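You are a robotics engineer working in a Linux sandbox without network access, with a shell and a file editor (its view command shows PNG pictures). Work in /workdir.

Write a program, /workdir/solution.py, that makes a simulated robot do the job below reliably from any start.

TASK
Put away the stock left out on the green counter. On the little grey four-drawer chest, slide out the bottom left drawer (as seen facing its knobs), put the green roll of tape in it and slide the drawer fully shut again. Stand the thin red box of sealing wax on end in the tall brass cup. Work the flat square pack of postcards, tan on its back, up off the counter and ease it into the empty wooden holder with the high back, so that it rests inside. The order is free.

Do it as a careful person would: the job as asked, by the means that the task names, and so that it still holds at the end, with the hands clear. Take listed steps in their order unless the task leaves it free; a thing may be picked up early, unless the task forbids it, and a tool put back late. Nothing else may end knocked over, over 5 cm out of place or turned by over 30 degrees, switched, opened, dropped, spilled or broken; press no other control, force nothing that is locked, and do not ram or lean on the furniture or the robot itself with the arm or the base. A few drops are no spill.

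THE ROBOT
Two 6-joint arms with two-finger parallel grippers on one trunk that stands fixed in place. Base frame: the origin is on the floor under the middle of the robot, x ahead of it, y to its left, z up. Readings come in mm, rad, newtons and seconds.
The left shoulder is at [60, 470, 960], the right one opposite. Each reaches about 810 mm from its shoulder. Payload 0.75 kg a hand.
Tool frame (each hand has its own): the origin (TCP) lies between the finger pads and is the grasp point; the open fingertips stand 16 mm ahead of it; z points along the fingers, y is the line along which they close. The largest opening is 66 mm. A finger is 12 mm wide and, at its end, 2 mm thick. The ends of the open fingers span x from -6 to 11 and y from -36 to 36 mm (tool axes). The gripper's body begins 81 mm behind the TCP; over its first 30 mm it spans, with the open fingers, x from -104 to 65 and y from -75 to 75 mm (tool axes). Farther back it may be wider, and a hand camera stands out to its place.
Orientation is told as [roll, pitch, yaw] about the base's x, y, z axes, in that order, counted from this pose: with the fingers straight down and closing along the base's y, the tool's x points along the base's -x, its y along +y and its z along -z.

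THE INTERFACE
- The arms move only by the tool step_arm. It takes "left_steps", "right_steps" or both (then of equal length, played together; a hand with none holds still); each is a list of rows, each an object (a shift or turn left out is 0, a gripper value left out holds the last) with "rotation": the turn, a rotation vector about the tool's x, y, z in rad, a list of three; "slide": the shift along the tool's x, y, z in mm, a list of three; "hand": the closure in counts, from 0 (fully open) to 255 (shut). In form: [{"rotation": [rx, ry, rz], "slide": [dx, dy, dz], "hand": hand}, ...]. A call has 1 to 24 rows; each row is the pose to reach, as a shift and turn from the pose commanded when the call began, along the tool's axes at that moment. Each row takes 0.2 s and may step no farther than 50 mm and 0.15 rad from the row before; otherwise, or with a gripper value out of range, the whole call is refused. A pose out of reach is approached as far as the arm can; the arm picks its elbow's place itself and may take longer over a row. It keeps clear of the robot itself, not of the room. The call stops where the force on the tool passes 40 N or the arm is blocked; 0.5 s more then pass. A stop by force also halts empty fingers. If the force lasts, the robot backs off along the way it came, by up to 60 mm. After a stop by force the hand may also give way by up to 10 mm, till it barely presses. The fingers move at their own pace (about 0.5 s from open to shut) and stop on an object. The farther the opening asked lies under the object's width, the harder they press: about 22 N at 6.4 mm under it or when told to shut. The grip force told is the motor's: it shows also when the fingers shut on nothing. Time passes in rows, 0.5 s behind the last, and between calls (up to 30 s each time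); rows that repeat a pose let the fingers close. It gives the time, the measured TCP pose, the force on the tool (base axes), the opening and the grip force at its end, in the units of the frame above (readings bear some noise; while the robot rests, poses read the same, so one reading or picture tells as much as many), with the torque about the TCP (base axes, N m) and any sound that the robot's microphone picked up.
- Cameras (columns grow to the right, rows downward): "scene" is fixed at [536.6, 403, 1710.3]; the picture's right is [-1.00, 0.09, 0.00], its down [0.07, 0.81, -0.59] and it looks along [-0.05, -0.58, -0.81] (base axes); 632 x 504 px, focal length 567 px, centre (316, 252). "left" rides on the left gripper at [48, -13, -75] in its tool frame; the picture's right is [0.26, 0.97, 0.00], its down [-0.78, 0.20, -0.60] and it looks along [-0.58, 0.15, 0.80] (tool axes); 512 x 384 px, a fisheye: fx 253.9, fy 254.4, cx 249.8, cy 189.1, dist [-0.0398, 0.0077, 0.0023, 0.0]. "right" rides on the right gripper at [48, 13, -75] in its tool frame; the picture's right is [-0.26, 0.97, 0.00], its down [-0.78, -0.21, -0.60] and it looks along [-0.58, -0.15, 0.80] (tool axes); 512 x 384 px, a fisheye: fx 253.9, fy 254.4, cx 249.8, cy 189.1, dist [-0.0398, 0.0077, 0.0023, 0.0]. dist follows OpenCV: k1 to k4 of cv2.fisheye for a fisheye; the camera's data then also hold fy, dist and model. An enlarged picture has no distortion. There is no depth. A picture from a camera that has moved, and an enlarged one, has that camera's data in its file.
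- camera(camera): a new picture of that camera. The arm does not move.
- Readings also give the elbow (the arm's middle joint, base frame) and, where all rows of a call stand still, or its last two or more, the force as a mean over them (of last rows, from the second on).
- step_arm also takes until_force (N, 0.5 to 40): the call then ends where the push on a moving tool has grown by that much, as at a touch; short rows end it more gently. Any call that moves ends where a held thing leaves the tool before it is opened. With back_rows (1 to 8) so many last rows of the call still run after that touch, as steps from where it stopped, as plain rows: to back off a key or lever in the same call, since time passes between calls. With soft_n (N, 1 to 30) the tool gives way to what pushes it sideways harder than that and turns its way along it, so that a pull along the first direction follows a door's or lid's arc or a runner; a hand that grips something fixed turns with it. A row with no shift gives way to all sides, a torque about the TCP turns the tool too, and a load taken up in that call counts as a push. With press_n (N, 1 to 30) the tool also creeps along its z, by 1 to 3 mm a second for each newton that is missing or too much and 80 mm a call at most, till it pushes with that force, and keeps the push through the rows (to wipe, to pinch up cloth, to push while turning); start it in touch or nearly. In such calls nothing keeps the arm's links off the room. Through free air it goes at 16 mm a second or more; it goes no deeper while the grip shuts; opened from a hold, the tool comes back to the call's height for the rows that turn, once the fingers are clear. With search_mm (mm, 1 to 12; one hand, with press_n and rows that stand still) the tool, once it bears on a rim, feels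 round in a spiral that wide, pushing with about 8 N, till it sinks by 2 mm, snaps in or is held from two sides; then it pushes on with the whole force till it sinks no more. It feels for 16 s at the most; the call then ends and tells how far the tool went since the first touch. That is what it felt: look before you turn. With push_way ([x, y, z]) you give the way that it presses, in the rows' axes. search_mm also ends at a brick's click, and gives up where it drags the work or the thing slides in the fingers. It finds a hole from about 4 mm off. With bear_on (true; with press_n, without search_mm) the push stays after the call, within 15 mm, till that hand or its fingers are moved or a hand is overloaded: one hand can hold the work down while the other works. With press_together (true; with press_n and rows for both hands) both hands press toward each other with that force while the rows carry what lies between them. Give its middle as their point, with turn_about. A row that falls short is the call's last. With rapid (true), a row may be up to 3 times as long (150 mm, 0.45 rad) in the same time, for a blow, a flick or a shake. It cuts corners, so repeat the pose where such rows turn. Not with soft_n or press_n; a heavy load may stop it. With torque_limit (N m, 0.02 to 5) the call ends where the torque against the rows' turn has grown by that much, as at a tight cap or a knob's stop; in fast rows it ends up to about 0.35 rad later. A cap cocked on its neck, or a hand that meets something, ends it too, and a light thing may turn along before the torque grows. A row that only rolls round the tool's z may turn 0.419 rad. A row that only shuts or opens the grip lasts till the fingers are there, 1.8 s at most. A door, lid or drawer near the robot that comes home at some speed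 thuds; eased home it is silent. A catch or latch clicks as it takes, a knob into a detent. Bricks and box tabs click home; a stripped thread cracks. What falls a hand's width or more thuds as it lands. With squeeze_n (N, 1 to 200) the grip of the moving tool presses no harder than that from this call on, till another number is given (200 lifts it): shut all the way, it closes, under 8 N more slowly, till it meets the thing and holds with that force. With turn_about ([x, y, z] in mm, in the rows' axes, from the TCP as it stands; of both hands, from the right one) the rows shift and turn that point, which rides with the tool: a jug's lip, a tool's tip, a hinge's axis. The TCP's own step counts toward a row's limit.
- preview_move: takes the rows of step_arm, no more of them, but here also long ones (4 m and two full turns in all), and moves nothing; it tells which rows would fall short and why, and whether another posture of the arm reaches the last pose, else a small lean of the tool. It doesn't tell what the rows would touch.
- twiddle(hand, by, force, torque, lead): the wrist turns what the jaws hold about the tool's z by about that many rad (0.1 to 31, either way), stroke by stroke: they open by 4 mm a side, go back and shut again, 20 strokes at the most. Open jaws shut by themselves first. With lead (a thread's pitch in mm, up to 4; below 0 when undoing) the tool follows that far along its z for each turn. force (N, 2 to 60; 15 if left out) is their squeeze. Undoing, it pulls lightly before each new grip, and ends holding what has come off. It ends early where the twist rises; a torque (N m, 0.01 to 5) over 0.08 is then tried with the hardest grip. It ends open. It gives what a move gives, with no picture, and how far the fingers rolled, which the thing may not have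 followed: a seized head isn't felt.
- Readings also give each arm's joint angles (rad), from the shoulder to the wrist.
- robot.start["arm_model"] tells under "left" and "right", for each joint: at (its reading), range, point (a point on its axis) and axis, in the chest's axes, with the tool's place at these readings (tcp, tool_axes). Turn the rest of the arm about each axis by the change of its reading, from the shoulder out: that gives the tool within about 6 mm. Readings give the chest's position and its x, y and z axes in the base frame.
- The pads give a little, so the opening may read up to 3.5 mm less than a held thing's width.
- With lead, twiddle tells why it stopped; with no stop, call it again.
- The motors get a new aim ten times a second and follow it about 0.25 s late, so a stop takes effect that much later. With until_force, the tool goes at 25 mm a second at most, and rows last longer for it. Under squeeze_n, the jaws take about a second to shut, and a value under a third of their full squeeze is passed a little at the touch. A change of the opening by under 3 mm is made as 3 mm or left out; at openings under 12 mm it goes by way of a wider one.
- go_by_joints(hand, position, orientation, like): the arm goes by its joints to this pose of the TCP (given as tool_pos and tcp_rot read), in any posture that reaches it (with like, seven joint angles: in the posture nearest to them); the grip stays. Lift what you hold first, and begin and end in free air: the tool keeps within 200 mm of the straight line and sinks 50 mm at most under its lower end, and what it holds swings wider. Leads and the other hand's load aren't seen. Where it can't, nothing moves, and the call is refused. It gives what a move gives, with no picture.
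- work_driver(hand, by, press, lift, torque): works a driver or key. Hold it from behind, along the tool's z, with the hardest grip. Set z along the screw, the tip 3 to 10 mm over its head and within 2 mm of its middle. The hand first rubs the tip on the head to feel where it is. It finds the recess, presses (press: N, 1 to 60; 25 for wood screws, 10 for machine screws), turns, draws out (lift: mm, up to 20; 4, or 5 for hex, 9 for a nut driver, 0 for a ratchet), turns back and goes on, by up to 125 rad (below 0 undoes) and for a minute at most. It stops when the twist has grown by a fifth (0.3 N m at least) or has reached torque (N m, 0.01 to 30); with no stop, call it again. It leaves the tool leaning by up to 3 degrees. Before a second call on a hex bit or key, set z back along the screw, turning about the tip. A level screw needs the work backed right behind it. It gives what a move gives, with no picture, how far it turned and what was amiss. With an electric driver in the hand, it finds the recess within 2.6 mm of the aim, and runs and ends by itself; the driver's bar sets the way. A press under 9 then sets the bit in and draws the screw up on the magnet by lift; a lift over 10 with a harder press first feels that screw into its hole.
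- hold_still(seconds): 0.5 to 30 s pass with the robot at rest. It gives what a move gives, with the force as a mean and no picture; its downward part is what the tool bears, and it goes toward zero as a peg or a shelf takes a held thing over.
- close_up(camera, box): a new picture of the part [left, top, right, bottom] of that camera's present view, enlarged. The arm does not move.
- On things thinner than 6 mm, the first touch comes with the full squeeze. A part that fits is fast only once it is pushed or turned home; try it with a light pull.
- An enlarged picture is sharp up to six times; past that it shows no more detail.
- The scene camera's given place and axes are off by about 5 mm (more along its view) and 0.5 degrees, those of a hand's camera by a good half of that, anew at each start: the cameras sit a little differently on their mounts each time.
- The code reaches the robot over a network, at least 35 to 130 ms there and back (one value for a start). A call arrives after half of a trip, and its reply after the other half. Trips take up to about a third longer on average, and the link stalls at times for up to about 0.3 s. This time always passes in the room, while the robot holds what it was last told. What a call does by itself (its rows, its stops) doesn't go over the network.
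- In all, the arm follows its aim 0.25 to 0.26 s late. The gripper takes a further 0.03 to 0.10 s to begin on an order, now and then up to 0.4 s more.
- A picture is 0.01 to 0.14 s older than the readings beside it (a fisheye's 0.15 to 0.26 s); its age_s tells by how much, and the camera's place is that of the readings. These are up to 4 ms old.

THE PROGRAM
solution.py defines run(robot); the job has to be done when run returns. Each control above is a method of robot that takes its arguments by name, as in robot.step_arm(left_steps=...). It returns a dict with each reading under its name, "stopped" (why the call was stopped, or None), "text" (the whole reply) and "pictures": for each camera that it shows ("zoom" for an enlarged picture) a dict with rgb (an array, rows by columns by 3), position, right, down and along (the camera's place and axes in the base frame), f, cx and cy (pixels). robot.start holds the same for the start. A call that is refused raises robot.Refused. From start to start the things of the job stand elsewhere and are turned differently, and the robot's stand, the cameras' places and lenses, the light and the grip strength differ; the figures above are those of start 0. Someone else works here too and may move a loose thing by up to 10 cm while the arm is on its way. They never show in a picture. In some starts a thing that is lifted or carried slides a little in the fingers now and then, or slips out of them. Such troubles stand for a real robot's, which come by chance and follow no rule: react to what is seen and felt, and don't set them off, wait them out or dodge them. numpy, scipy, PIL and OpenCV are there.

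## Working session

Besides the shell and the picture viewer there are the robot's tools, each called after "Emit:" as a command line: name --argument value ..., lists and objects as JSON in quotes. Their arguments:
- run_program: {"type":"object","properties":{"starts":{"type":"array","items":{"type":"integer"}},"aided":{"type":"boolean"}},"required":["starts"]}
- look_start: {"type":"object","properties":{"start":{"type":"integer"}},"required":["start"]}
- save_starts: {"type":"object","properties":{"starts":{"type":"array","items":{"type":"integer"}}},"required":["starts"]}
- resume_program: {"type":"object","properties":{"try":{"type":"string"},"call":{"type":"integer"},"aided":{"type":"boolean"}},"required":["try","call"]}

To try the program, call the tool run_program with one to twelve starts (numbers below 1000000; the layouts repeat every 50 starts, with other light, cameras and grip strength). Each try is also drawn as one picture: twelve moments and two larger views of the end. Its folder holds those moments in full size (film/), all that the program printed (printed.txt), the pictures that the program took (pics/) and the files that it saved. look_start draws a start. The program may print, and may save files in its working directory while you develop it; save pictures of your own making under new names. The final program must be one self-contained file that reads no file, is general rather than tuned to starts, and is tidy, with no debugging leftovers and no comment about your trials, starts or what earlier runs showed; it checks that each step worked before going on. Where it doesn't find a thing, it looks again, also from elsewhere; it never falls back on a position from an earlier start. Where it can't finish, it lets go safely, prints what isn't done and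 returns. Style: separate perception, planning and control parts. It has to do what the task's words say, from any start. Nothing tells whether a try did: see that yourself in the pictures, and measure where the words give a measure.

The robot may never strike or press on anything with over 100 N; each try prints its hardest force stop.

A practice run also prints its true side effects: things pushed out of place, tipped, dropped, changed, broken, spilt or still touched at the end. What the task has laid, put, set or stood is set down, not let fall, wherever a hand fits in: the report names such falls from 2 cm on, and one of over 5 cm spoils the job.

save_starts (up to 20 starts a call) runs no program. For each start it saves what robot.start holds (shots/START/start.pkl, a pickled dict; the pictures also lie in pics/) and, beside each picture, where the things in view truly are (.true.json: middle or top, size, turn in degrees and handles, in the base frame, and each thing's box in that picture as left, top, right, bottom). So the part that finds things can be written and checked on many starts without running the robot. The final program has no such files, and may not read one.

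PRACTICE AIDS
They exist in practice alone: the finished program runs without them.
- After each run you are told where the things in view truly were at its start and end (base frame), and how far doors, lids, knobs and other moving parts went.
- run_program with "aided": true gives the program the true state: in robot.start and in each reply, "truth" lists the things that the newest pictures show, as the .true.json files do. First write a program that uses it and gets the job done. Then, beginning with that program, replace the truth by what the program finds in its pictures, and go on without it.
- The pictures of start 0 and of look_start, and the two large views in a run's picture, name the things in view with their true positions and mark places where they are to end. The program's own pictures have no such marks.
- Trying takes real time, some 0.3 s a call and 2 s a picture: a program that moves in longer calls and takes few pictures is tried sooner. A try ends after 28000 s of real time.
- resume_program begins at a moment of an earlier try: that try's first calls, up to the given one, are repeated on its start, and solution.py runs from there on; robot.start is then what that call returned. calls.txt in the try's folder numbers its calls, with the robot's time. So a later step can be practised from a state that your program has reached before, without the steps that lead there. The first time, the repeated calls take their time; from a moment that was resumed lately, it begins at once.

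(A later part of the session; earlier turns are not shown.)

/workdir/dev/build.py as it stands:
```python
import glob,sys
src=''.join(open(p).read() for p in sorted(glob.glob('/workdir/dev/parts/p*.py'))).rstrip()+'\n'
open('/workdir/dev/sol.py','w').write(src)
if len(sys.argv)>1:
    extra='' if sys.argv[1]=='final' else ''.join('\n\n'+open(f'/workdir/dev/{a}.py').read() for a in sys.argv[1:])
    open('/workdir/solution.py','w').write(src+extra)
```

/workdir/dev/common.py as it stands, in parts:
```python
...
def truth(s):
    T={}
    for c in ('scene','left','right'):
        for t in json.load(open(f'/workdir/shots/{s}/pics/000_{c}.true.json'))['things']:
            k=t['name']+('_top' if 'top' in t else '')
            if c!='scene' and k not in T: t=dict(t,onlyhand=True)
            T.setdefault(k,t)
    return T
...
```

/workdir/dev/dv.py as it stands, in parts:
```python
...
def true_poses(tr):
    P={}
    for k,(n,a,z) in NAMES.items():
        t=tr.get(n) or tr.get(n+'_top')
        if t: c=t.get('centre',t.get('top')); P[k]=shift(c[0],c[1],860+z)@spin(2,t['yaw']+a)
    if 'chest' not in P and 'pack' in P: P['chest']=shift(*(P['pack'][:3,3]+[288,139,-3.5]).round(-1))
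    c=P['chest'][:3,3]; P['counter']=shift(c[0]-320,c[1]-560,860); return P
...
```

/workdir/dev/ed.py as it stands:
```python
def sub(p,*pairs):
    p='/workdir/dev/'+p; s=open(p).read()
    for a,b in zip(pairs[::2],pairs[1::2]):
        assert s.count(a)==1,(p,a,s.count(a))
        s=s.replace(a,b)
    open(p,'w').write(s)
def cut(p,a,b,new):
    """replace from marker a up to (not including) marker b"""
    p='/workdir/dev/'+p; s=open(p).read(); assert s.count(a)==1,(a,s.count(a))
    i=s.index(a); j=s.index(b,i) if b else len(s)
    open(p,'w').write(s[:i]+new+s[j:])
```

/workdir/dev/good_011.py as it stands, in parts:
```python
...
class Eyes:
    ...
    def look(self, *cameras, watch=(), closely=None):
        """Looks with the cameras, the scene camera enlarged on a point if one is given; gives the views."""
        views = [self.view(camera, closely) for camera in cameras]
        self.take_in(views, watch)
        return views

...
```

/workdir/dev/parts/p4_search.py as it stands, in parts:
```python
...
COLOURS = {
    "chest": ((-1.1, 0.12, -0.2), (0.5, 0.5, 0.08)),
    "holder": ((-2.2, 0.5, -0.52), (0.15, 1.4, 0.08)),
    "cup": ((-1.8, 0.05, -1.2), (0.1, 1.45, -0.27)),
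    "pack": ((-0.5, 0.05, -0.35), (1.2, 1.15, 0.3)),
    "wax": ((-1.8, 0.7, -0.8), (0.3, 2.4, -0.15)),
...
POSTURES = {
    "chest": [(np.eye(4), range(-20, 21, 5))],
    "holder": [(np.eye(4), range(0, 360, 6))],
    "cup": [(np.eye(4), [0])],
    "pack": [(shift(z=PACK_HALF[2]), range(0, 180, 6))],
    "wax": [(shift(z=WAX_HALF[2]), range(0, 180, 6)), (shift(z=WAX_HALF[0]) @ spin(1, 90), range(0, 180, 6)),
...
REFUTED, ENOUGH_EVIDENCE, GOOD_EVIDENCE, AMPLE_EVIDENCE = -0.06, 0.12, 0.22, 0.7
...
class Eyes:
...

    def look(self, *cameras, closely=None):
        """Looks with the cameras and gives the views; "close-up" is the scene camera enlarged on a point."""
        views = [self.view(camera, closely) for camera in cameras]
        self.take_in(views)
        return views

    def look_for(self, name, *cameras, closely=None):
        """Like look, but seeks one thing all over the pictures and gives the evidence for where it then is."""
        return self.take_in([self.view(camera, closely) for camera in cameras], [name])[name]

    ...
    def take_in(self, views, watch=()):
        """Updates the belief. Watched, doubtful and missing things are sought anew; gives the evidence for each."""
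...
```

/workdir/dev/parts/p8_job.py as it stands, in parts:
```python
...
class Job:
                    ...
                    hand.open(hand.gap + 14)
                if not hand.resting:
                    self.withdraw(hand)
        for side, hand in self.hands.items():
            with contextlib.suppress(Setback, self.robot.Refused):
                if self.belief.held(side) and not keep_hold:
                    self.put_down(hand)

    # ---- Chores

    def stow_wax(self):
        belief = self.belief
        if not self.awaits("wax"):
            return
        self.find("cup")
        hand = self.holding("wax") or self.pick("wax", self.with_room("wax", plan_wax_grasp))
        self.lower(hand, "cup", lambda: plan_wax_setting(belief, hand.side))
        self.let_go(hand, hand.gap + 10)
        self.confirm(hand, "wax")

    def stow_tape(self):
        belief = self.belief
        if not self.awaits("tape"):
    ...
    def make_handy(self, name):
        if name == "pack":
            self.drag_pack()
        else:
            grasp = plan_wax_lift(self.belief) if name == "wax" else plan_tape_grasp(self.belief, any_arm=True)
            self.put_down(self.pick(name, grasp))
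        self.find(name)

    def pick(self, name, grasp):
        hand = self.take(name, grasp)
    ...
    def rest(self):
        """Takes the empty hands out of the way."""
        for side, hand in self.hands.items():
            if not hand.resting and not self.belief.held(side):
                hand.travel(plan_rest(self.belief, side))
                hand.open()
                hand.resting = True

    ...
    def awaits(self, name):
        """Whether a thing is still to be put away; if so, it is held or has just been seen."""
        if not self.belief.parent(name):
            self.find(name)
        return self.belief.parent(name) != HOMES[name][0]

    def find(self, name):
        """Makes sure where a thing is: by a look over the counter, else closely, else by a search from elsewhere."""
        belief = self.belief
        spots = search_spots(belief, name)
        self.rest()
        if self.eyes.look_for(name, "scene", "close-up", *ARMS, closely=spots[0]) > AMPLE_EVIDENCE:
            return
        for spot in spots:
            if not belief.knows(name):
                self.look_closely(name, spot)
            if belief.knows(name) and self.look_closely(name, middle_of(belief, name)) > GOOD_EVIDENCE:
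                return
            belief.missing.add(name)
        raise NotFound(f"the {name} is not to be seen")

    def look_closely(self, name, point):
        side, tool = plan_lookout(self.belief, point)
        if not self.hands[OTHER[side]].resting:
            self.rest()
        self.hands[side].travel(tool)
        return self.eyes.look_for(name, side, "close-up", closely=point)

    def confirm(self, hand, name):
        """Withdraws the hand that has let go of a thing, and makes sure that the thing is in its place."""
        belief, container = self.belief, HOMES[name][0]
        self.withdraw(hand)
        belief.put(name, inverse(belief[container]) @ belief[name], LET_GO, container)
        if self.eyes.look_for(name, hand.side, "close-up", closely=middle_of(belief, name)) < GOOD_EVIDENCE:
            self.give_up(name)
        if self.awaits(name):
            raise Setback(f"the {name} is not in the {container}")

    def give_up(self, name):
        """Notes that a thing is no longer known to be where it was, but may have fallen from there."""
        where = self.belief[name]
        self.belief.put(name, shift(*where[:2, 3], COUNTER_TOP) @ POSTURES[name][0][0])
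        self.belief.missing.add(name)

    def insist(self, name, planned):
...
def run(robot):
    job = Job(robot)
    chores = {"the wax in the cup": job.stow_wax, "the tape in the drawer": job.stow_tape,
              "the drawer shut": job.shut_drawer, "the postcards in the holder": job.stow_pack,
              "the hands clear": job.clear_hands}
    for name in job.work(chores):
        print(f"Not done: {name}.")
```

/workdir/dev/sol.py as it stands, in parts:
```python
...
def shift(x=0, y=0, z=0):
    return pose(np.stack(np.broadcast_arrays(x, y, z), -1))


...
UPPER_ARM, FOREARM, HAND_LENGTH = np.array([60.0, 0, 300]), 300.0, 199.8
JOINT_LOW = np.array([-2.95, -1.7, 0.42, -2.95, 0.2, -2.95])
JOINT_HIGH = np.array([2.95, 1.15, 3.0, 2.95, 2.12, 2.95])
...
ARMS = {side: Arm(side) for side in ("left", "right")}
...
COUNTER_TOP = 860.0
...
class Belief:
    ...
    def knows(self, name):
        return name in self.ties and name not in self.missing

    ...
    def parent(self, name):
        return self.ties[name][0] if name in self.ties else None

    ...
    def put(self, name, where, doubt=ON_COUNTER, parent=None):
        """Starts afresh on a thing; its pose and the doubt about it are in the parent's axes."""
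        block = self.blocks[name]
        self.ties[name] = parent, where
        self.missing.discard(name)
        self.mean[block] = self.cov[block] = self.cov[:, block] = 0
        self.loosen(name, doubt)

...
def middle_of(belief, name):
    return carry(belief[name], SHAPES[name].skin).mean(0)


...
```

```bash
cd /workdir/dev; cat > /tmp/e.py <<'E'
from ed import *
sub('parts/p2_models.py','JOINT_LOW = np.array([-2.95, -1.7, 0.42, -2.95, 0.2, -2.95])',
'# The elbow is kept bent: near full stretch the joints\' friction reads as a force that stops the arm.\nJOINT_LOW = np.array([-2.95, -1.7, 0.72, -2.95, 0.2, -2.95])')
sub('parts/p8_job.py',
'''        if self.eyes.look_for(name, "scene", "close-up", *ARMS, closely=spots[0]) > AMPLE_EVIDENCE:
            return
        for spot in spots:
            if not belief.knows(name):
                self.look_closely(name, spot)
            if belief.knows(name) and self.look_closely(name, middle_of(belief, name)) > GOOD_EVIDENCE:
                return
            belief.missing.add(name)
''','''        evidence = self.eyes.look_for(name, "scene", "close-up", *ARMS, closely=spots[0])
        if evidence > AMPLE_EVIDENCE:
            return
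        for spot in spots:
            if not belief.knows(name):
                evidence = self.look_closely(name, spot)
            if belief.knows(name):
                closer = self.look_closely(name, middle_of(belief, name))
                if closer > 0 and closer + max(evidence, 0) / 2 > GOOD_EVIDENCE:
                    return
            if name in belief.ties:
                self.give_up(name)
''',
'''            self.give_up(name)
        if self.awaits(name):
''','''            self.find(name)
        if belief.parent(name) != container:
''',
'''        """Notes that a thing is no longer known to be where it was, but may have fallen from there."""
        where = self.belief[name]
        self.belief.put(name, shift(*where[:2, 3], COUNTER_TOP) @ POSTURES[name][0][0])
        self.belief.missing.add(name)
''','''        """Notes that a thing is no longer known to be where it was; from a hand or a container it may have fallen."""
        belief = self.belief
        if belief.parent(name):
            belief.put(name, shift(*belief[name][:2, 3], COUNTER_TOP) @ POSTURES[name][0][0])
        belief.missing.add(name)
''',
'''    # ---- Chores

''','''    # ---- Chores

    def survey(self):
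        self.rest()
        self.eyes.look("scene", *ARMS, watch=[name for name in COLOURS if not self.belief.parent(name)])

''',
'''    chores = {"the wax in the cup": job.stow_wax, "the tape in the drawer": job.stow_tape,
              "the drawer shut": job.shut_drawer, "the postcards in the holder": job.stow_pack,
              "the hands clear": job.clear_hands}
''','''    chores = {"a look over the counter": job.survey, "the wax in the cup": job.stow_wax,
              "the tape in the drawer": job.stow_tape, "the drawer shut": job.shut_drawer,
              "the postcards in the holder": job.stow_pack, "the hands clear": job.clear_hands}
''')
sub('parts/p4_search.py','''    def look(self, *cameras, closely=None):''','''    def look(self, *cameras, closely=None, watch=()):''',
'''        self.take_in(views)
        return views''','''        self.take_in(views, watch)
        return views''')
E
./py /tmp/e.py; python3 build.py harness main; cat > /tmp/c.py <<'E'
from dv import *
for s in range(50):
    if s==46: continue
    P=true_poses(truth(s)); print(s,P['chest'][:2,3].round(),P['cup'][:2,3].round() if 'cup' in P else None,end=' | ')
E
./py /tmp/c.py; (./py pl.py wax $(seq 0 24) > /tmp/w1.txt &  ./py pl.py wax $(seq 25 49) > /tmp/w2.txt; wait); cat /tmp/w1.txt /tmp/w2.txt
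```

```text
0 [650. -70.] [709. 109.] | 1 [550. -70.] [536. 139.] | 2 [600. -70.] [574. 230.] | 3 [550. -20.] [585. 143.] | 4 [550. -70.] [519.  82.] | 5 [600. -70.] [548. 236.] | 6 [ 600. -120.] [695.  58.] | 7 [650. -70.] [662. 243.] | 8 [650. -70.] [575. 146.] | 9 [ 550. -120.] [527.  40.] | 10 [ 550. -120.] [486.  97.] | 11 [600. -70.] None | 12 [550. -20.] [525. 246.] | 13 [600. -70.] [581.  97.] | 14 [600. -70.] [615. 167.] | 15 [650. -70.] [675. 136.] | 16 [550. -20.] [431.  69.] | 17 [ 550. -120.] [568.  82.] | 18 [650. -70.] [513.  78.] | 19 [600. -20.] [688. 167.] | 20 [600. -70.] [552. 139.] | 21 [550. -20.] [488. 232.] | 22 [600. -70.] [615. 136.] | 23 [ 600. -120.] [529. 121.] | 24 [550. -20.] [517. 229.] | 25 [550. -70.] [411. 194.] | 26 [600. -70.] [534. 148.] | 27 [550. -70.] [520. 226.] | 28 [550. -70.] [593.  77.] | 29 [550. -70.] [547. 208.] | 30 [550. -20.] [601. 148.] | 31 [550. -20.] [544. 149.] | 32 [550. -20.] [495. 129.] | 33 [550. -20.] [605. 161.] | 34 [600. -20.] None | 35 [ 650. -120.] [547. 180.] | 36 [600. -20.] [586. 190.] | 37 [600. -20.] [582. 236.] | 38 [600. -70.] [570. 224.] | 39 [550. -20.] None | 40 [600. -70.] [583. 147.] | 41 [ 600. -120.] [627.  24.] | 42 [550. -20.] [555. 203.] | 43 [550. -20.] [464. 180.] | 44 [600. -20.] None | 45 [600. -20.] None | 47 [600. -20.] [523. 291.] | 48 [600. -20.] [585. 166.] | 49 [ 600. -120.] [514.  87.] | 0 stand:107 [left,180,57,16,24,1,1,0,6,9] stand:106 [0,0,0,6,12]
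1 stand:102 [left,180,64,17,32,-40,0,0,9,12] stand:104 [13,0,0,9,0]
2 stand:115 [left,180,35,23,24,13,0,1,0,7] stand:112 [5,2,0,0,2]
3 stand:107 [left,180,56,18,32,-21,0,0,5,29] stand:107 [15,0,0,4,2]
4 stand:115 [left,0,37,20,28,-22,1,0,0,0] stand:114 [11,0,0,0,3]
5 stand:106 [left,180,60,17,32,59,0,0,7,1] stand:106 [61,0,0,7,0]
6 stand:103 [left,180,62,14,25,0,0,1,7,8] stand:106 [-3,0,0,7,9]
7 stand:116 [left,180,47,18,29,3,0,0,0,2] stand:113 [0,1,0,0,2]
8 stand:115 [left,180,29,26,25,1,2,0,0,5] stand:112 [1,0,0,0,6]
9 stand:101 [left,0,58,15,23,14,0,0,9,26] stand:104 [-12,0,0,9,0]
10 stand:116 [left,180,40,22,27,0,0,0,0,0] stand:112 [2,0,0,0,3]
11 FAIL(stand the wax in the cup) lift:116 [left,180,80,54,26] put:95 [100,80,129,-2] stand:101 [left,0,55,15,21,9,1,2,9,10] stand:102 [6,0,1,9,13]
12 stand:116 [left,180,46,18,29,7,0,0,0,0] stand:113 [12,0,0,0,1]
13 FAIL(stand the wax in the cup) lift:91 [left,0,84,38,14] put:95 [100,86,-50,-29] stand:102 [left,0,54,14,23,13,4,0,8,11] stand:107 [8,0,0,6,1]
14 stand:113 [left,0,39,19,30,22,3,0,0,4] stand:113 [12,0,0,0,9]
15 stand:114 [left,180,46,18,31,-3,2,1,0,17] stand:111 [0,0,0,0,15]
16 stand:116 [left,180,46,18,29,1,1,0,0,0] stand:114 [3,0,0,0,0]
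17 stand:116 [left,180,44,18,28,1,0,1,0,0] stand:113 [9,1,1,0,2]
18 FAIL(stand the wax in the cup) lift:100 [left,0,86,53,14] put:90 [99,157,-40,-19] stand:103 [left,0,56,18,26,17,0,1,11,3] stand:102 [-15,0,0,11,6]
19 stand:108 [left,0,43,18,32,8,3,3,4,23] stand:111 [10,3,0,2,12]
20 stand:116 [left,180,42,18,25,0,0,0,0,0] stand:112 [-1,0,0,0,6]
21 stand:116 [left,180,40,19,22,1,0,0,0,4] stand:112 [40,0,0,0,1]
22 stand:109 [left,180,35,20,23,-6,0,0,0,7] stand:110 [0,0,0,0,14]
23 stand:115 [left,180,42,18,23,1,0,1,1,1] stand:113 [0,0,0,0,1]
24 stand:107 [left,0,48,18,31,15,1,3,7,9] stand:110 [8,0,0,4,0]
25 stand:112 [left,0,38,19,32,52,0,2,0,19] stand:112 [11,0,0,0,2]
26 stand:115 [left,0,19,23,18,18,0,0,0,5] stand:111 [-16,0,0,0,10]
27 stand:106 [left,0,53,17,32,44,0,1,8,7] stand:107 [26,0,0,7,0]
28 stand:115 [left,0,34,20,25,13,0,0,0,10] stand:112 [-13,1,0,0,17]
29 stand:115 [left,180,34,20,22,-1,2,0,1,0] stand:112 [1,0,0,0,1]
30 stand:107 [left,180,57,18,32,-16,0,1,4,2] stand:107 [-13,0,0,6,3]
31 stand:116 [left,180,38,20,22,-10,0,0,0,0] stand:113 [21,0,0,0,1]
32 stand:115 [left,0,28,21,23,-13,0,0,0,0] stand:112 [-11,1,0,0,5]
33 stand:110 [left,0,43,19,31,52,0,0,2,30] stand:111 [8,0,0,2,11]
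34 stand:115 [left,0,37,20,28,13,1,0,0,10] stand:112 [-14,0,1,0,12]
35 FAIL(stand the wax in the cup) lift:110 [right,0,47,54,26] put:98 [106,-162,121,-17] stand:114 [left,0,40,18,31,58,0,1,0,1] stand:112 [43,1,0,0,0]
36 stand:115 [left,180,47,18,31,8,0,1,0,3] stand:113 [2,0,0,0,6]
37 stand:114 [left,180,45,18,25,1,0,0,2,3] stand:113 [1,0,0,0,0]
38 stand:114 [left,180,46,18,29,16,1,0,1,3] stand:113 [14,0,0,0,3]
39 FAIL(stand the wax in the cup) lift:113 [left,180,69,51,26] put:91 [80,100,122,-13] stand:102 [left,0,57,16,32,-15,0,0,9,29] stand:104 [-12,0,0,9,0]
40 stand:113 [left,180,47,18,31,-21,1,0,0,23] stand:114 [8,0,1,0,2]
41 FAIL(stand the wax in the cup) lift:116 [left,0,80,54,26] put:96 [100,70,-51,-6] stand:104 [left,0,55,16,25,9,1,0,8,9] stand:104 [-5,0,0,8,11]
42 stand:115 [left,180,44,18,26,-4,0,1,0,1] stand:113 [6,0,0,0,1]
43 stand:116 [left,0,36,20,31,-10,0,0,0,0] stand:112 [-16,0,2,0,0]
44 stand:110 [left,0,45,18,25,10,1,0,4,12] stand:108 [-9,1,0,4,10]
45 stand:115 [left,180,49,18,32,1,0,0,1,4] stand:112 [7,0,0,1,10]
47 stand:112 [left,180,45,19,28,12,1,2,3,3] stand:112 [7,0,0,1,0]
48 stand:115 [left,180,43,18,28,8,0,1,0,1] stand:113 [1,0,0,0,4]
49 stand:115 [left,0,32,23,31,-12,0,0,0,1] stand:112 [-20,0,0,0,6]
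```

```bash
cd /workdir/dev; (./py pl.py tape 3 1 9 19 2 45 15 > /tmp/w1.txt &  ./py pl.py tape 6 0 7 8 18 35 47 > /tmp/w2.txt; wait); cat /tmp/w1.txt /tmp/w2.txt
```

```text
3 take:116 [right,0,33] take:111 [left,0,55] hand:128 [-90,1,136,45,60,99,28,-2] put:14 [135,30,-4,24,60,-1,-15,58]
1 take:116 [right,0,33] take:111 [left,0,55] hand:128 [90,-1,130,46,59,98,28,9] put:14 [135,28,-6,34,61,-8,-15,63]
9 take:116 [right,0,33] take:111 [left,0,55] hand:127 [90,0,147,-24,64,86,25,30] put:14 [135,28,-6,33,61,-8,-12,61]
19 take:115 [left,0,33] take:111 [left,0,57] hand:129 [-90,0,140,-27,53,89,27,12] put:13 [135,29,-7,37,58,-8,4,64]
2 take:116 [right,0,33] take:111 [left,0,55] hand:129 [90,0,133,-76,55,89,26,17] put:14 [135,30,-6,25,60,-2,5,60]
45 take:115 [left,0,33] take:111 [left,0,56] hand:129 [-90,2,138,-36,53,78,27,2] put:15 [135,25,-3,37,58,1,-11,49]
15 take:116 [right,0,33] take:111 [left,0,55] hand:128 [-90,1,130,-34,57,107,24,6] put:15 [135,24,-6,33,57,-19,-4,48]
6 take:116 [right,0,33] take:111 [left,0,55] hand:130 [90,0,131,-56,52,108,23,-23] put:14 [135,27,-5,34,59,-8,-13,55]
0 take:116 [right,0,33] take:111 [left,0,55] hand:129 [-90,0,134,0,55,93,25,10] put:16 [-45,26,-5,40,56,1,-8,52]
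7 take:116 [right,0,33] take:111 [left,0,55] hand:129 [90,0,133,-57,56,94,25,11] put:14 [135,27,-3,36,56,-2,-11,45]
8 take:116 [right,0,33] take:111 [left,0,55] hand:129 [90,0,131,-69,55,81,24,35] put:14 [135,26,-7,33,57,-11,0,48]
18 take:101 [right,14,23] take:111 [left,0,55] hand:126 [90,0,129,-56,70,34,15,41] put:12 [135,30,-5,39,57,-12,-11,67]
35 take:116 [right,0,33] take:111 [left,0,55] hand:129 [90,0,135,-78,56,82,24,33] put:14 [135,31,-6,23,61,-1,-2,63]
47 take:115 [left,0,33] take:111 [left,0,55] hand:129 [-90,0,130,-21,54,70,25,3] put:13 [135,26,-3,37,58,-2,-13,50]
```

```bash
cd /workdir/dev; (./py pl.py pack $(seq 0 24) > /tmp/w1.txt &  ./py pl.py pack $(seq 25 49) > /tmp/w2.txt; wait); cat /tmp/w1.txt /tmp/w2.txt | cut -c1-120; sed -n 198,215p ../runs/016_start45/out.txt | cut -c1-260
```

```text
0 take:96 [right,90,90,-41,26,-9,-4] stand:108 [90,-8,-9]
1 take:107 [right,-90,90,-6,31,12,12] stand:116 [90,12,12]
2 take:101 [right,90,-90,-15,31,1,-5] stand:111 [-90,1,-4]
3 take:108 [right,90,90,0,30,12,11] stand:116 [90,12,12]
4 take:106 [right,-90,-90,-1,30,7,11] stand:114 [-90,7,10]
5 take:107 [right,90,90,9,31,12,12] stand:116 [90,12,12]
6 take:108 [right,-90,-90,-1,31,11,10] stand:116 [-90,12,12]
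7 take:108 [right,-90,90,-12,26,12,12] stand:116 [90,12,12]
8 take:105 [right,-90,90,-34,27,12,12] stand:116 [90,12,12]
9 take:108 [right,-90,90,0,30,11,10] stand:116 [90,12,12]
10 take:108 [right,-90,90,0,31,12,12] stand:116 [90,12,12]
11 take:104 [right,-90,-90,0,30,2,7] stand:112 [-90,2,8]
12 take:101 [right,-90,90,0,30,-6,12] stand:109 [90,-6,5]
13 take:102 [right,90,90,-35,36,10,9] stand:115 [90,10,9]
14 take:103 [right,90,-90,0,30,0,7] stand:111 [-90,0,9]
15 take:106 [right,90,-90,-26,26,10,12] stand:115 [-90,10,11]
16 take:108 [right,-90,90,0,30,12,12] stand:116 [90,12,12]
17 take:108 [right,-90,90,0,30,12,12] stand:116 [90,12,12]
18 take:109 [right,90,90,0,26,12,12] stand:116 [90,12,12]
19 take:105 [right,90,90,-23,32,12,12] stand:116 [90,12,12]
20 take:108 [right,-90,90,0,30,12,12] stand:116 [90,12,12]
21 take:101 [right,90,-90,6,30,-3,9] stand:110 [-90,-3,10]
22 take:108 [right,-90,90,1,30,12,9] stand:116 [90,12,10]
23 take:108 [right,-90,90,0,30,12,12] stand:116 [90,12,12]
24 take:108 [right,-90,90,0,30,12,12] stand:116 [90,12,12]
25 take:102 [right,-90,-90,-3,30,-4,0] stand:110 [-90,-4,10]
26 take:98 [right,90,90,21,32,-7,3] stand:109 [90,-7,7]
27 take:107 [right,90,90,9,31,12,12] stand:116 [90,12,12]
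28 take:102 [right,90,90,2,31,-2,8] stand:110 [90,-2,1]
29 take:108 [right,90,90,0,30,11,11] stand:116 [90,12,12]
30 take:107 [right,90,-90,8,31,10,10] stand:115 [-90,11,10]
31 take:108 [right,90,90,0,30,12,12] stand:116 [90,12,12]
32 take:108 [right,-90,-90,0,30,12,12] stand:116 [-90,12,12]
33 take:108 [right,90,-90,0,30,12,12] stand:116 [90,12,12]
34 take:108 [right,90,90,2,30,12,12] stand:116 [90,12,12]
35 take:105 [right,90,-90,-49,19,12,11] stand:116 [-90,12,11]
36 take:100 [right,90,-90,24,33,-1,11] stand:111 [-90,-1,4]
37 take:104 [right,90,90,-30,34,12,12] stand:116 [90,12,12]
38 take:108 [right,90,90,0,30,12,12] stand:116 [90,12,12]
39 take:103 [right,-90,90,-28,34,12,9] stand:115 [90,12,9]
40 take:108 [right,90,90,0,30,12,12] stand:116 [90,12,12]
41 take:108 [right,-90,-90,0,30,12,12] stand:116 [90,12,12]
42 take:103 [right,-90,90,-32,36,11,12] stand:116 [90,11,12]
43 take:107 [right,-90,90,0,30,7,8] stand:114 [-90,8,11]
44 take:105 [right,90,-90,19,33,12,12] stand:116 [-90,12,12]
45 take:97 [right,-90,90,10,30,-15,-4] stand:105 [90,-15,9]
47 no 'holder'
48 take:108 [right,-90,90,0,30,12,12] stand:116 [90,12,12]
49 take:108 [right,-90,-90,0,30,12,12] stand:116 [90,12,12]
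  r 184 rows 5 to [ 252.7 -154.   878. ] err [0.6 2.4 1.9] F [-2.  3.  6.] gap 36.2 
look 58 call 185 take_in ['right'] 0.1s {}  ch[-2,0,1] ho[-2,-1,0] pa[-2,-1,1] wa[-1,1,-1] cu[-1,0,0] ta[-2,-1,1]
  r 186 rows 4 to [ 264.8 -154.7  870.6] err [ 1.2  0.8 -0.5] F [-2. -1.  6.] gap 36.2 
  r 187 rows 1 to [ 264.8 -154.7  870.5] err [-0.2 -1.7 -0.8] F [ 1. -1. -3.] gap 36.2 
  r 188 rows 1 to [ 264.8 -154.7  870.5] err [-1.   0.2 -0. ] F [ 0. -4. -1.] gap 36.2 
look 59 call 189 take_in ['right'] 0.3s {}  ch[-2,-1,1] ho[-2,-1,0] pa[-2,-1,1] wa[-2,1,-1] cu[-1,0,0] ta[-2,-1,1]
  r 190 rows 1 to [ 264.1 -154.1  870.2] err [-0.2  0.6 -0.2] F [ 0. 12. -9.] gap 36.2 
== shut 6 (call 190)
   gap 15.7
  ! 192 step_arm stopped in row 5 (right hand): the held thing left the tool; the commanded pose is now the measured one []
SETBACK the right arm was stopped: stopped in row 5 (right hand): the held thing left the tool; the commanded pose is now the measured one
  r 193 rows 12 to [ 274.3 -154.   916.4] err [ -6.3  -0.5 -28.1] F [ 0.  4. -3.] gap 11.0 touch
== shut (call 193)
   gap 9.5
  r 195 rows 9 to [ 274.3 -154.1  941.4] err [-0.2 -1.6 -0.2] F [ -0.   1. -10.] gap 6.1 touch
look 60 call 197 take_in ['right', 'scene'] 1.1s {}  ch[-2,-1,1] ho[-2,-1,0] pa[-2,-1,0] wa[-2,1,-1] cu[-1,0,0] ta[-2,-1,1]
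look 61 call 197 locate ['right', 'scene'] 0.3s ('pack', 10, 0.65, '[ 2.4 -0.7 50.2  1. ]')  ch[-2,-1,1] ho[-2,-1,0] pa[-2,-1,0] wa[-2,1,-1] cu[-1,0,0] ta[-2,-1,1]
== lower right holder  (call 197)
```

Emit:
run_program --starts '[43,11,1,3,6,7]' --aided true

```text
start 43: the program ran to its end; ended at 378 s after 212 calls; force stops 0; side effects: none; picture: runs/017_start43/film.png
truly, at the start (base frame, mm): third small drawer middle [547.0, 18.0, 888.0], slid to 0.0 (shut 0.0, open 50.0); washi tape roll middle [331.0, 124.0, 867.0], turned -44.0 degrees; third small drawer tray top [547.0, 18.0, 868.0], turned -90.0 degrees; sealing wax box middle [284.0, 238.0, 883.0], turned -11.0 degrees; postcard pack middle [262.0, -159.0, 863.0], turned -90.0 degrees; postcard box top [406.0, -205.0, 865.0], turned -62.0 degrees; postcard box middle [406.0, -205.0, 901.0], turned -62.0 degrees; brass cup middle [464.0, 180.0, 910.0], turned 35.0 degrees; second small drawer middle [547.0, -58.0, 953.0], slid to 0.0 (shut 0.0, open 50.0); first small drawer middle [547.0, 18.0, 953.0], slid to 0.0 (shut 0.0, open 50.0); small drawer chest middle [550.0, -20.0, 927.0], turned -90.0 degrees; fourth small drawer middle [547.0, -58.0, 888.0], slid to 0.0 (shut 0.0, open 50.0); cash key middle [451.0, 397.0, 965.0], slid to -0.0 (shut 0.0, open 3.0); spray bottle trigger middle [643.0, -200.0, 1085.0], turned to -0.0 degrees (shut 0.0, open 20.0); add key middle [493.0, 397.0, 965.0], slid to -0.0 (shut 0.0, open 3.0); three key middle [451.0, 442.0, 965.0], slid to -0.0 (shut 0.0, open 3.0)
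truly, at the end (base frame, mm): third small drawer middle [547.0, 19.0, 888.0], slid to 0.0 (shut 0.0, open 50.0); sealing wax box middle [462.0, 178.0, 918.0], turned 39.0 degrees; postcard pack middle [437.0, -191.0, 915.0], turned 118.0 degrees; postcard box top [406.0, -205.0, 865.0], turned -62.0 degrees; cash key middle [451.0, 397.0, 965.0], slid to -0.0 (shut 0.0, open 3.0); three key middle [451.0, 442.0, 965.0], slid to -0.0 (shut 0.0, open 3.0); postcard box middle [406.0, -205.0, 901.0], turned -62.0 degrees; two dollar coin middle [372.0, 422.0, 876.0], turned -90.0 degrees; add key middle [493.0, 397.0, 965.0], slid to -0.0 (shut 0.0, open 3.0); two key middle [451.0, 481.0, 965.0], slid to -0.0 (shut 0.0, open 3.0); zero key middle [409.0, 520.0, 965.0], slid to -0.0 (shut 0.0, open 3.0); brass cup middle [464.0, 180.0, 910.0], turned 35.0 degrees; six key middle [493.0, 442.0, 965.0], slid to -0.0 (shut 0.0, open 3.0); clear key middle [535.0, 397.0, 965.0], slid to -0.0 (shut 0.0, open 3.0); one key middle [451.0, 520.0, 965.0], slid to -0.0 (shut 0.0, open 3.0); five key middle [493.0, 481.0, 965.0], slid to -0.0 (shut 0.0, open 3.0)
truly, parts that move: third small drawer slides from 0 (shut) to 50 (open) mm: 0 at the start, 0 to 50 on the way, 0 at the end; second small drawer slides from 0 (shut) to 50 (open) mm: 0 at the start, 0 to 0 on the way, 0 at the end; first small drawer slides from 0 (shut) to 50 (open) mm: 0 at the start, 0 to 0 on the way, 0 at the end; fourth small drawer slides from 0 (shut) to 50 (open) mm: 0 at the start, 0 to 0 on the way, 0 at the end; cash key slides from 0 (shut) to 3 (open) mm: -0 at the start, -0 to -0 on the way, -0 at the end; spray bottle trigger turns from 0 (shut) to 20 (open) degrees: -0 at the start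, -0 to -0 on the way, -0 at the end; add key slides from 0 (shut) to 3 (open) mm: -0 at the start, -0 to -0 on the way, -0 at the end; three key slides from 0 (shut) to 3 (open) mm: -0 at the start, -0 to -0 on the way, -0 at the end

start 11: the program ran to its end; ended at 432 s after 260 calls; force stops 0; side effects: none; picture: runs/017_start11/film.png
truly, at the start (base frame, mm): third small drawer middle [597.0, -32.0, 888.0], slid to 0.0 (shut 0.0, open 50.0); washi tape roll middle [315.0, 31.0, 867.0], turned 39.0 degrees; third small drawer tray top [597.0, -32.0, 868.0], turned -90.0 degrees; sealing wax box middle [436.0, 224.0, 883.0], turned 50.0 degrees; postcard pack middle [312.0, -209.0, 863.0], turned -90.0 degrees; postcard box top [483.0, -275.0, 865.0], turned -87.0 degrees; postcard box middle [483.0, -275.0, 901.0], turned -87.0 degrees; second small drawer middle [597.0, -108.0, 953.0], slid to 0.0 (shut 0.0, open 50.0); first small drawer middle [597.0, -32.0, 953.0], slid to 0.0 (shut 0.0, open 50.0); small drawer chest middle [600.0, -70.0, 927.0], turned -90.0 degrees; cash key middle [501.0, 347.0, 965.0], slid to -0.0 (shut 0.0, open 3.0); spray bottle trigger middle [693.0, -250.0, 1085.0], turned to -0.0 degrees (shut 0.0, open 20.0); fourth small drawer middle [597.0, -108.0, 888.0], slid to 0.0 (shut 0.0, open 50.0); six key middle [543.0, 392.0, 965.0], slid to -0.0 (shut 0.0, open 3.0)
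truly, at the end (base frame, mm): third small drawer middle [599.0, -31.0, 888.0], slid to -0.0 (shut 0.0, open 50.0); third small drawer tray top [600.0, -31.0, 868.0], turned -91.0 degrees; sealing wax box middle [699.0, 86.0, 918.0], turned -114.0 degrees; brass cup top [700.0, 86.0, 864.0], turned -67.0 degrees; postcard pack middle [517.0, -273.0, 916.0], turned -87.0 degrees; postcard box top [483.0, -275.0, 865.0], turned -87.0 degrees; cash key middle [501.0, 347.0, 965.0], slid to -0.0 (shut 0.0, open 3.0); zero key middle [459.0, 470.0, 965.0], slid to -0.0 (shut 0.0, open 3.0); postcard box middle [483.0, -275.0, 901.0], turned -87.0 degrees; add key middle [543.0, 347.0, 965.0], slid to -0.0 (shut 0.0, open 3.0); cash drawer middle [483.0, 469.0, 889.0], slid to 0.0 (shut 0.0, open 170.0); clear key middle [585.0, 347.0, 965.0], slid to -0.0 (shut 0.0, open 3.0); nine key middle [585.0, 392.0, 965.0], slid to -0.0 (shut 0.0, open 3.0); cash register middle [550.0, 470.0, 960.0], turned -90.0 degrees; second small drawer middle [598.0, -107.0, 953.0], slid to 0.0 (shut 0.0, open 50.0); desk lamp middle [551.0, -510.0, 1088.0], turned -90.0 degrees
truly, parts that move: third small drawer slides from 0 (shut) to 50 (open) mm: 0 at the start, 0 to 49.7 on the way, -0 at the end; second small drawer slides from 0 (shut) to 50 (open) mm: 0 at the start, 0 to 0 on the way, 0 at the end; first small drawer slides from 0 (shut) to 50 (open) mm: 0 at the start, 0 to 0 on the way, 0 at the end; cash key slides from 0 (shut) to 3 (open) mm: -0 at the start, -0 to -0 on the way, -0 at the end; spray bottle trigger turns from 0 (shut) to 20 (open) degrees: -0 at the start, -0 to -0 on the way, -0 at the end; fourth small drawer slides from 0 (shut) to 50 (open) mm: 0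 at the start, 0 to 0 on the way, 0 at the end; six key slides from 0 (shut) to 3 (open) mm: -0 at the start, -0 to -0 on the way, -0 at the end; five key slides from 0 (shut) to 3 (open) mm: -0 at the start, -0 to -0 on the way, -0 at the end
Setback: the left arm was stopped: stopped in row 6 (left hand): the held thing left the tool; the commanded pose is now the measured one.

start 1: the program ran to its end; ended at 343 s after 200 calls; force stops 0; side effects: none; picture: runs/017_start1/film.png
truly, at the start (base frame, mm): third small drawer middle [547.0, -32.0, 888.0], slid to 0.0 (shut 0.0, open 50.0); washi tape roll middle [261.0, 10.0, 867.0], turned -54.0 degrees; third small drawer tray top [547.0, -32.0, 868.0], turned -90.0 degrees; sealing wax box middle [358.0, 168.0, 883.0], turned -177.0 degrees; postcard pack middle [262.0, -209.0, 863.0], turned -90.0 degrees; postcard box top [500.0, -239.0, 865.0], turned 18.0 degrees; first small drawer middle [547.0, -32.0, 953.0], slid to 0.0 (shut 0.0, open 50.0); brass cup middle [536.0, 139.0, 910.0], turned 126.0 degrees; cash key middle [451.0, 347.0, 965.0], slid to -0.0 (shut 0.0, open 3.0); second small drawer middle [547.0, -108.0, 953.0], slid to 0.0 (shut 0.0, open 50.0); small drawer chest middle [550.0, -70.0, 927.0], turned -90.0 degrees; add key middle [493.0, 347.0, 965.0], slid to -0.0 (shut 0.0, open 3.0); postcard box middle [500.0, -239.0, 901.0], turned 18.0 degrees; three key middle [451.0, 392.0, 965.0], slid to -0.0 (shut 0.0, open 3.0); fourth small drawer middle [547.0, -108.0, 888.0], slid to 0.0 (shut 0.0, open 50.0); clear key middle [535.0, 347.0, 965.0], slid to -0.0 (shut 0.0, open 3.0)
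truly, at the end (base frame, mm): third small drawer middle [550.0, -32.0, 888.0], slid to -0.0 (shut 0.0, open 50.0); sealing wax box middle [534.0, 139.0, 918.0], turned -77.0 degrees; postcard pack middle [488.0, -207.0, 916.0], turned -162.0 degrees; postcard box top [500.0, -239.0, 865.0], turned 18.0 degrees; cash key middle [451.0, 347.0, 965.0], slid to -0.0 (shut 0.0, open 3.0); three key middle [451.0, 392.0, 965.0], slid to -0.0 (shut 0.0, open 3.0); two dollar coin middle [372.0, 372.0, 876.0], turned -90.0 degrees; zero key middle [409.0, 470.0, 965.0], slid to -0.0 (shut 0.0, open 3.0); two key middle [451.0, 431.0, 965.0], slid to -0.0 (shut 0.0, open 3.0); add key middle [493.0, 347.0, 965.0], slid to -0.0 (shut 0.0, open 3.0); six key middle [493.0, 392.0, 965.0], slid to -0.0 (shut 0.0, open 3.0); one key middle [451.0, 470.0, 965.0], slid to -0.0 (shut 0.0, open 3.0); five key middle [493.0, 431.0, 965.0], slid to -0.0 (shut 0.0, open 3.0); clear key middle [535.0, 347.0, 965.0], slid to -0.0 (shut 0.0, open 3.0); nine key middle [535.0, 392.0, 965.0], slid to -0.0 (shut 0.0, open 3.0); four key middle [493.0, 470.0, 965.0], slid to -0.0 (shut 0.0, open 3.0)
truly, parts that move: third small drawer slides from 0 (shut) to 50 (open) mm: 0 at the start, 0 to 50 on the way, -0 at the end; first small drawer slides from 0 (shut) to 50 (open) mm: 0 at the start, 0 to 0 on the way, 0 at the end; cash key slides from 0 (shut) to 3 (open) mm: -0 at the start, -0 to -0 on the way, -0 at the end; second small drawer slides from 0 (shut) to 50 (open) mm: 0 at the start, 0 to 0 on the way, 0 at the end; add key slides from 0 (shut) to 3 (open) mm: -0 at the start, -0 to -0 on the way, -0 at the end; three key slides from 0 (shut) to 3 (open) mm: -0 at the start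, -0 to -0 on the way, -0 at the end; fourth small drawer slides from 0 (shut) to 50 (open) mm: 0 at the start, 0 to 0 on the way, 0 at the end; clear key slides from 0 (shut) to 3 (open) mm: -0 at the start, -0 to -0 on the way, -0 at the end

start 3: the program ran to its end; ended at 361 s after 197 calls; force stops 0; side effects: none; picture: runs/017_start3/film.png
truly, at the start (base frame, mm): third small drawer middle [547.0, 18.0, 888.0], slid to 0.0 (shut 0.0, open 50.0); washi tape roll middle [339.0, 34.0, 867.0], turned 161.0 degrees; third small drawer tray top [547.0, 18.0, 868.0], turned -90.0 degrees; sealing wax box middle [267.0, 185.0, 883.0], turned 33.0 degrees; postcard pack middle [262.0, -159.0, 863.0], turned -90.0 degrees; postcard box top [409.0, -221.0, 865.0], turned -92.0 degrees; postcard box middle [409.0, -221.0, 901.0], turned -92.0 degrees; second small drawer middle [547.0, -58.0, 953.0], slid to 0.0 (shut 0.0, open 50.0); first small drawer middle [547.0, 18.0, 953.0], slid to 0.0 (shut 0.0, open 50.0); small drawer chest middle [550.0, -20.0, 927.0], turned -90.0 degrees; fourth small drawer middle [547.0, -58.0, 888.0], slid to 0.0 (shut 0.0, open 50.0); cash key middle [451.0, 397.0, 965.0], slid to -0.0 (shut 0.0, open 3.0); spray bottle trigger middle [643.0, -200.0, 1085.0], turned to -0.0 degrees (shut 0.0, open 20.0); brass cup middle [585.0, 143.0, 910.0], turned 97.0 degrees; add key middle [493.0, 397.0, 965.0], slid to -0.0 (shut 0.0, open 3.0); three key middle [451.0, 442.0, 965.0], slid to -0.0 (shut 0.0, open 3.0)
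truly, at the end (base frame, mm): third small drawer middle [549.0, 18.0, 888.0], slid to -0.0 (shut 0.0, open 50.0); sealing wax box middle [585.0, 143.0, 918.0], turned 89.0 degrees; postcard pack middle [443.0, -224.0, 916.0], turned -92.0 degrees; postcard box top [409.0, -221.0, 865.0], turned -92.0 degrees; cash key middle [451.0, 397.0, 965.0], slid to -0.0 (shut 0.0, open 3.0); postcard box middle [409.0, -221.0, 901.0], turned -92.0 degrees; three key middle [451.0, 442.0, 965.0], slid to -0.0 (shut 0.0, open 3.0); two dollar coin middle [372.0, 422.0, 876.0], turned -90.0 degrees; add key middle [493.0, 397.0, 965.0], slid to -0.0 (shut 0.0, open 3.0); two key middle [451.0, 481.0, 965.0], slid to -0.0 (shut 0.0, open 3.0); zero key middle [409.0, 520.0, 965.0], slid to -0.0 (shut 0.0, open 3.0); six key middle [493.0, 442.0, 965.0], slid to -0.0 (shut 0.0, open 3.0); clear key middle [535.0, 397.0, 965.0], slid to -0.0 (shut 0.0, open 3.0); one key middle [451.0, 520.0, 965.0], slid to -0.0 (shut 0.0, open 3.0); five key middle [493.0, 481.0, 965.0], slid to -0.0 (shut 0.0, open 3.0); nine key middle [535.0, 442.0, 965.0], slid to -0.0 (shut 0.0, open 3.0)
truly, parts that move: third small drawer slides from 0 (shut) to 50 (open) mm: 0 at the start, 0 to 50 on the way, -0 at the end; second small drawer slides from 0 (shut) to 50 (open) mm: 0 at the start, 0 to 0 on the way, 0 at the end; first small drawer slides from 0 (shut) to 50 (open) mm: 0 at the start, 0 to 0 on the way, 0 at the end; fourth small drawer slides from 0 (shut) to 50 (open) mm: 0 at the start, 0 to 0 on the way, 0 at the end; cash key slides from 0 (shut) to 3 (open) mm: -0 at the start, -0 to -0 on the way, -0 at the end; spray bottle trigger turns from 0 (shut) to 20 (open) degrees: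 -0 at the start, -0 to -0 on the way, -0 at the end; add key slides from 0 (shut) to 3 (open) mm: -0 at the start, -0 to -0 on the way, -0 at the end; three key slides from 0 (shut) to 3 (open) mm: -0 at the start, -0 to -0 on the way, -0 at the end

start 6: the program ran to its end; ended at 389 s after 223 calls; force stops 0; side effects: none; picture: runs/017_start6/film.png
truly, at the start (base frame, mm): third small drawer middle [597.0, -82.0, 888.0], slid to 0.0 (shut 0.0, open 50.0); washi tape roll middle [435.0, -20.0, 867.0], turned 33.0 degrees; third small drawer tray top [597.0, -82.0, 868.0], turned -90.0 degrees; sealing wax box middle [327.0, 178.0, 883.0], turned -111.0 degrees; brass cup top [695.0, 58.0, 864.0], turned -137.0 degrees; postcard pack middle [312.0, -259.0, 863.0], turned -90.0 degrees; postcard box top [520.0, -370.0, 865.0], turned 130.0 degrees; second small drawer middle [597.0, -158.0, 953.0], slid to 0.0 (shut 0.0, open 50.0); first small drawer middle [597.0, -82.0, 953.0], slid to 0.0 (shut 0.0, open 50.0); small drawer chest middle [600.0, -120.0, 927.0], turned -90.0 degrees; postcard box middle [520.0, -370.0, 901.0], turned 130.0 degrees; fourth small drawer middle [597.0, -158.0, 888.0], slid to 0.0 (shut 0.0, open 50.0); three key middle [501.0, 342.0, 965.0], slid to -0.0 (shut 0.0, open 3.0); spray bottle trigger middle [693.0, -300.0, 1085.0], turned to -0.0 degrees (shut 0.0, open 20.0); clear key middle [585.0, 297.0, 965.0], slid to -0.0 (shut 0.0, open 3.0); two key middle [501.0, 381.0, 965.0], slid to -0.0 (shut 0.0, open 3.0)
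truly, at the end (base frame, mm): third small drawer middle [598.0, -82.0, 888.0], slid to -0.0 (shut 0.0, open 50.0); third small drawer tray top [599.0, -82.0, 868.0], turned -91.0 degrees; sealing wax box middle [694.0, 60.0, 918.0], turned 58.0 degrees; brass cup top [695.0, 58.0, 864.0], turned -137.0 degrees; postcard pack middle [495.0, -393.0, 915.0], turned -50.0 degrees; postcard box top [520.0, -370.0, 865.0], turned 130.0 degrees; zero key middle [459.0, 420.0, 965.0], slid to -0.0 (shut 0.0, open 3.0); cash key middle [501.0, 297.0, 965.0], slid to -0.0 (shut 0.0, open 3.0); three key middle [501.0, 342.0, 965.0], slid to -0.0 (shut 0.0, open 3.0); add key middle [543.0, 297.0, 965.0], slid to -0.0 (shut 0.0, open 3.0); six key middle [543.0, 342.0, 965.0], slid to -0.0 (shut 0.0, open 3.0); five key middle [543.0, 381.0, 965.0], slid to -0.0 (shut 0.0, open 3.0); cash drawer middle [483.0, 419.0, 889.0], slid to 0.0 (shut 0.0, open 170.0); postcard box middle [520.0, -370.0, 901.0], turned 130.0 degrees; clear key middle [585.0, 297.0, 965.0], slid to -0.0 (shut 0.0, open 3.0); nine key middle [585.0, 342.0, 965.0], slid to -0.0 (shut 0.0, open 3.0)
truly, parts that move: third small drawer slides from 0 (shut) to 50 (open) mm: 0 at the start, 0 to 50 on the way, -0 at the end; second small drawer slides from 0 (shut) to 50 (open) mm: 0 at the start, 0 to 0.2 on the way, 0.2 at the end; first small drawer slides from 0 (shut) to 50 (open) mm: 0 at the start, 0 to 0.1 on the way, 0.1 at the end; fourth small drawer slides from 0 (shut) to 50 (open) mm: 0 at the start, 0 to 0.2 on the way, 0.2 at the end; three key slides from 0 (shut) to 3 (open) mm: -0 at the start, -0 to -0 on the way, -0 at the end; spray bottle trigger turns from 0 (shut) to 20 (open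) degrees: -0 at the start, -0 to -0 on the way, -0 at the end; clear key slides from 0 (shut) to 3 (open) mm: -0 at the start, -0 to -0 on the way, -0 at the end; two key slides from 0 (shut) to 3 (open) mm: -0 at the start, -0 to -0 on the way, -0 at the end

start 7: the program ran to its end; ended at 380 s after 207 calls; force stops 0; side effects: none; picture: runs/017_start7/film.png
truly, at the start (base frame, mm): third small drawer middle [647.0, -32.0, 888.0], slid to 0.0 (shut 0.0, open 50.0); washi tape roll middle [508.0, -14.0, 867.0], turned -71.0 degrees; third small drawer tray top [647.0, -32.0, 868.0], turned -90.0 degrees; sealing wax box middle [517.0, 122.0, 883.0], turned -73.0 degrees; brass cup top [662.0, 243.0, 864.0], turned -160.0 degrees; postcard pack middle [362.0, -209.0, 863.0], turned -90.0 degrees; postcard box top [529.0, -338.0, 865.0], turned -12.0 degrees; cash key middle [551.0, 347.0, 965.0], slid to -0.0 (shut 0.0, open 3.0); second small drawer middle [647.0, -108.0, 953.0], slid to 0.0 (shut 0.0, open 50.0); postcard box middle [529.0, -338.0, 901.0], turned -12.0 degrees; first small drawer middle [647.0, -32.0, 953.0], slid to 0.0 (shut 0.0, open 50.0); small drawer chest middle [650.0, -70.0, 927.0], turned -90.0 degrees; add key middle [593.0, 347.0, 965.0], slid to -0.0 (shut 0.0, open 3.0); three key middle [551.0, 392.0, 965.0], slid to -0.0 (shut 0.0, open 3.0); fourth small drawer middle [647.0, -108.0, 888.0], slid to 0.0 (shut 0.0, open 50.0)
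truly, at the end (base frame, mm): third small drawer middle [648.0, -32.0, 888.0], slid to -0.0 (shut 0.0, open 50.0); third small drawer tray top [649.0, -32.0, 868.0], turned -90.0 degrees; sealing wax box middle [662.0, 241.0, 918.0], turned 73.0 degrees; postcard pack middle [535.0, -304.0, 916.0], turned -12.0 degrees; postcard box top [529.0, -338.0, 865.0], turned -12.0 degrees; cash key middle [551.0, 347.0, 965.0], slid to -0.0 (shut 0.0, open 3.0); zero key middle [509.0, 470.0, 965.0], slid to -0.0 (shut 0.0, open 3.0); three key middle [551.0, 392.0, 965.0], slid to -0.0 (shut 0.0, open 3.0); postcard box middle [529.0, -338.0, 901.0], turned -12.0 degrees; two key middle [551.0, 431.0, 965.0], slid to -0.0 (shut 0.0, open 3.0); add key middle [593.0, 347.0, 965.0], slid to -0.0 (shut 0.0, open 3.0); one key middle [551.0, 470.0, 965.0], slid to -0.0 (shut 0.0, open 3.0); six key middle [593.0, 392.0, 965.0], slid to -0.0 (shut 0.0, open 3.0); five key middle [593.0, 431.0, 965.0], slid to -0.0 (shut 0.0, open 3.0); cash drawer middle [533.0, 469.0, 889.0], slid to 0.0 (shut 0.0, open 170.0); four key middle [593.0, 470.0, 965.0], slid to -0.0 (shut 0.0, open 3.0)
truly, parts that move: third small drawer slides from 0 (shut) to 50 (open) mm: 0 at the start, 0 to 50 on the way, -0 at the end; cash key slides from 0 (shut) to 3 (open) mm: -0 at the start, -0 to -0 on the way, -0 at the end; second small drawer slides from 0 (shut) to 50 (open) mm: 0 at the start, 0 to 0 on the way, 0 at the end; first small drawer slides from 0 (shut) to 50 (open) mm: 0 at the start, 0 to 0.4 on the way, 0.4 at the end; add key slides from 0 (shut) to 3 (open) mm: -0 at the start, -0 to -0 on the way, -0 at the end; three key slides from 0 (shut) to 3 (open) mm: -0 at the start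, -0 to -0 on the way, -0 at the end; fourth small drawer slides from 0 (shut) to 50 (open) mm: 0 at the start, 0 to 0.2 on the way, 0.2 at the end; zero key slides from 0 (shut) to 3 (open) mm: -0 at the start, -0 to -0 on the way, -0 at the end
```

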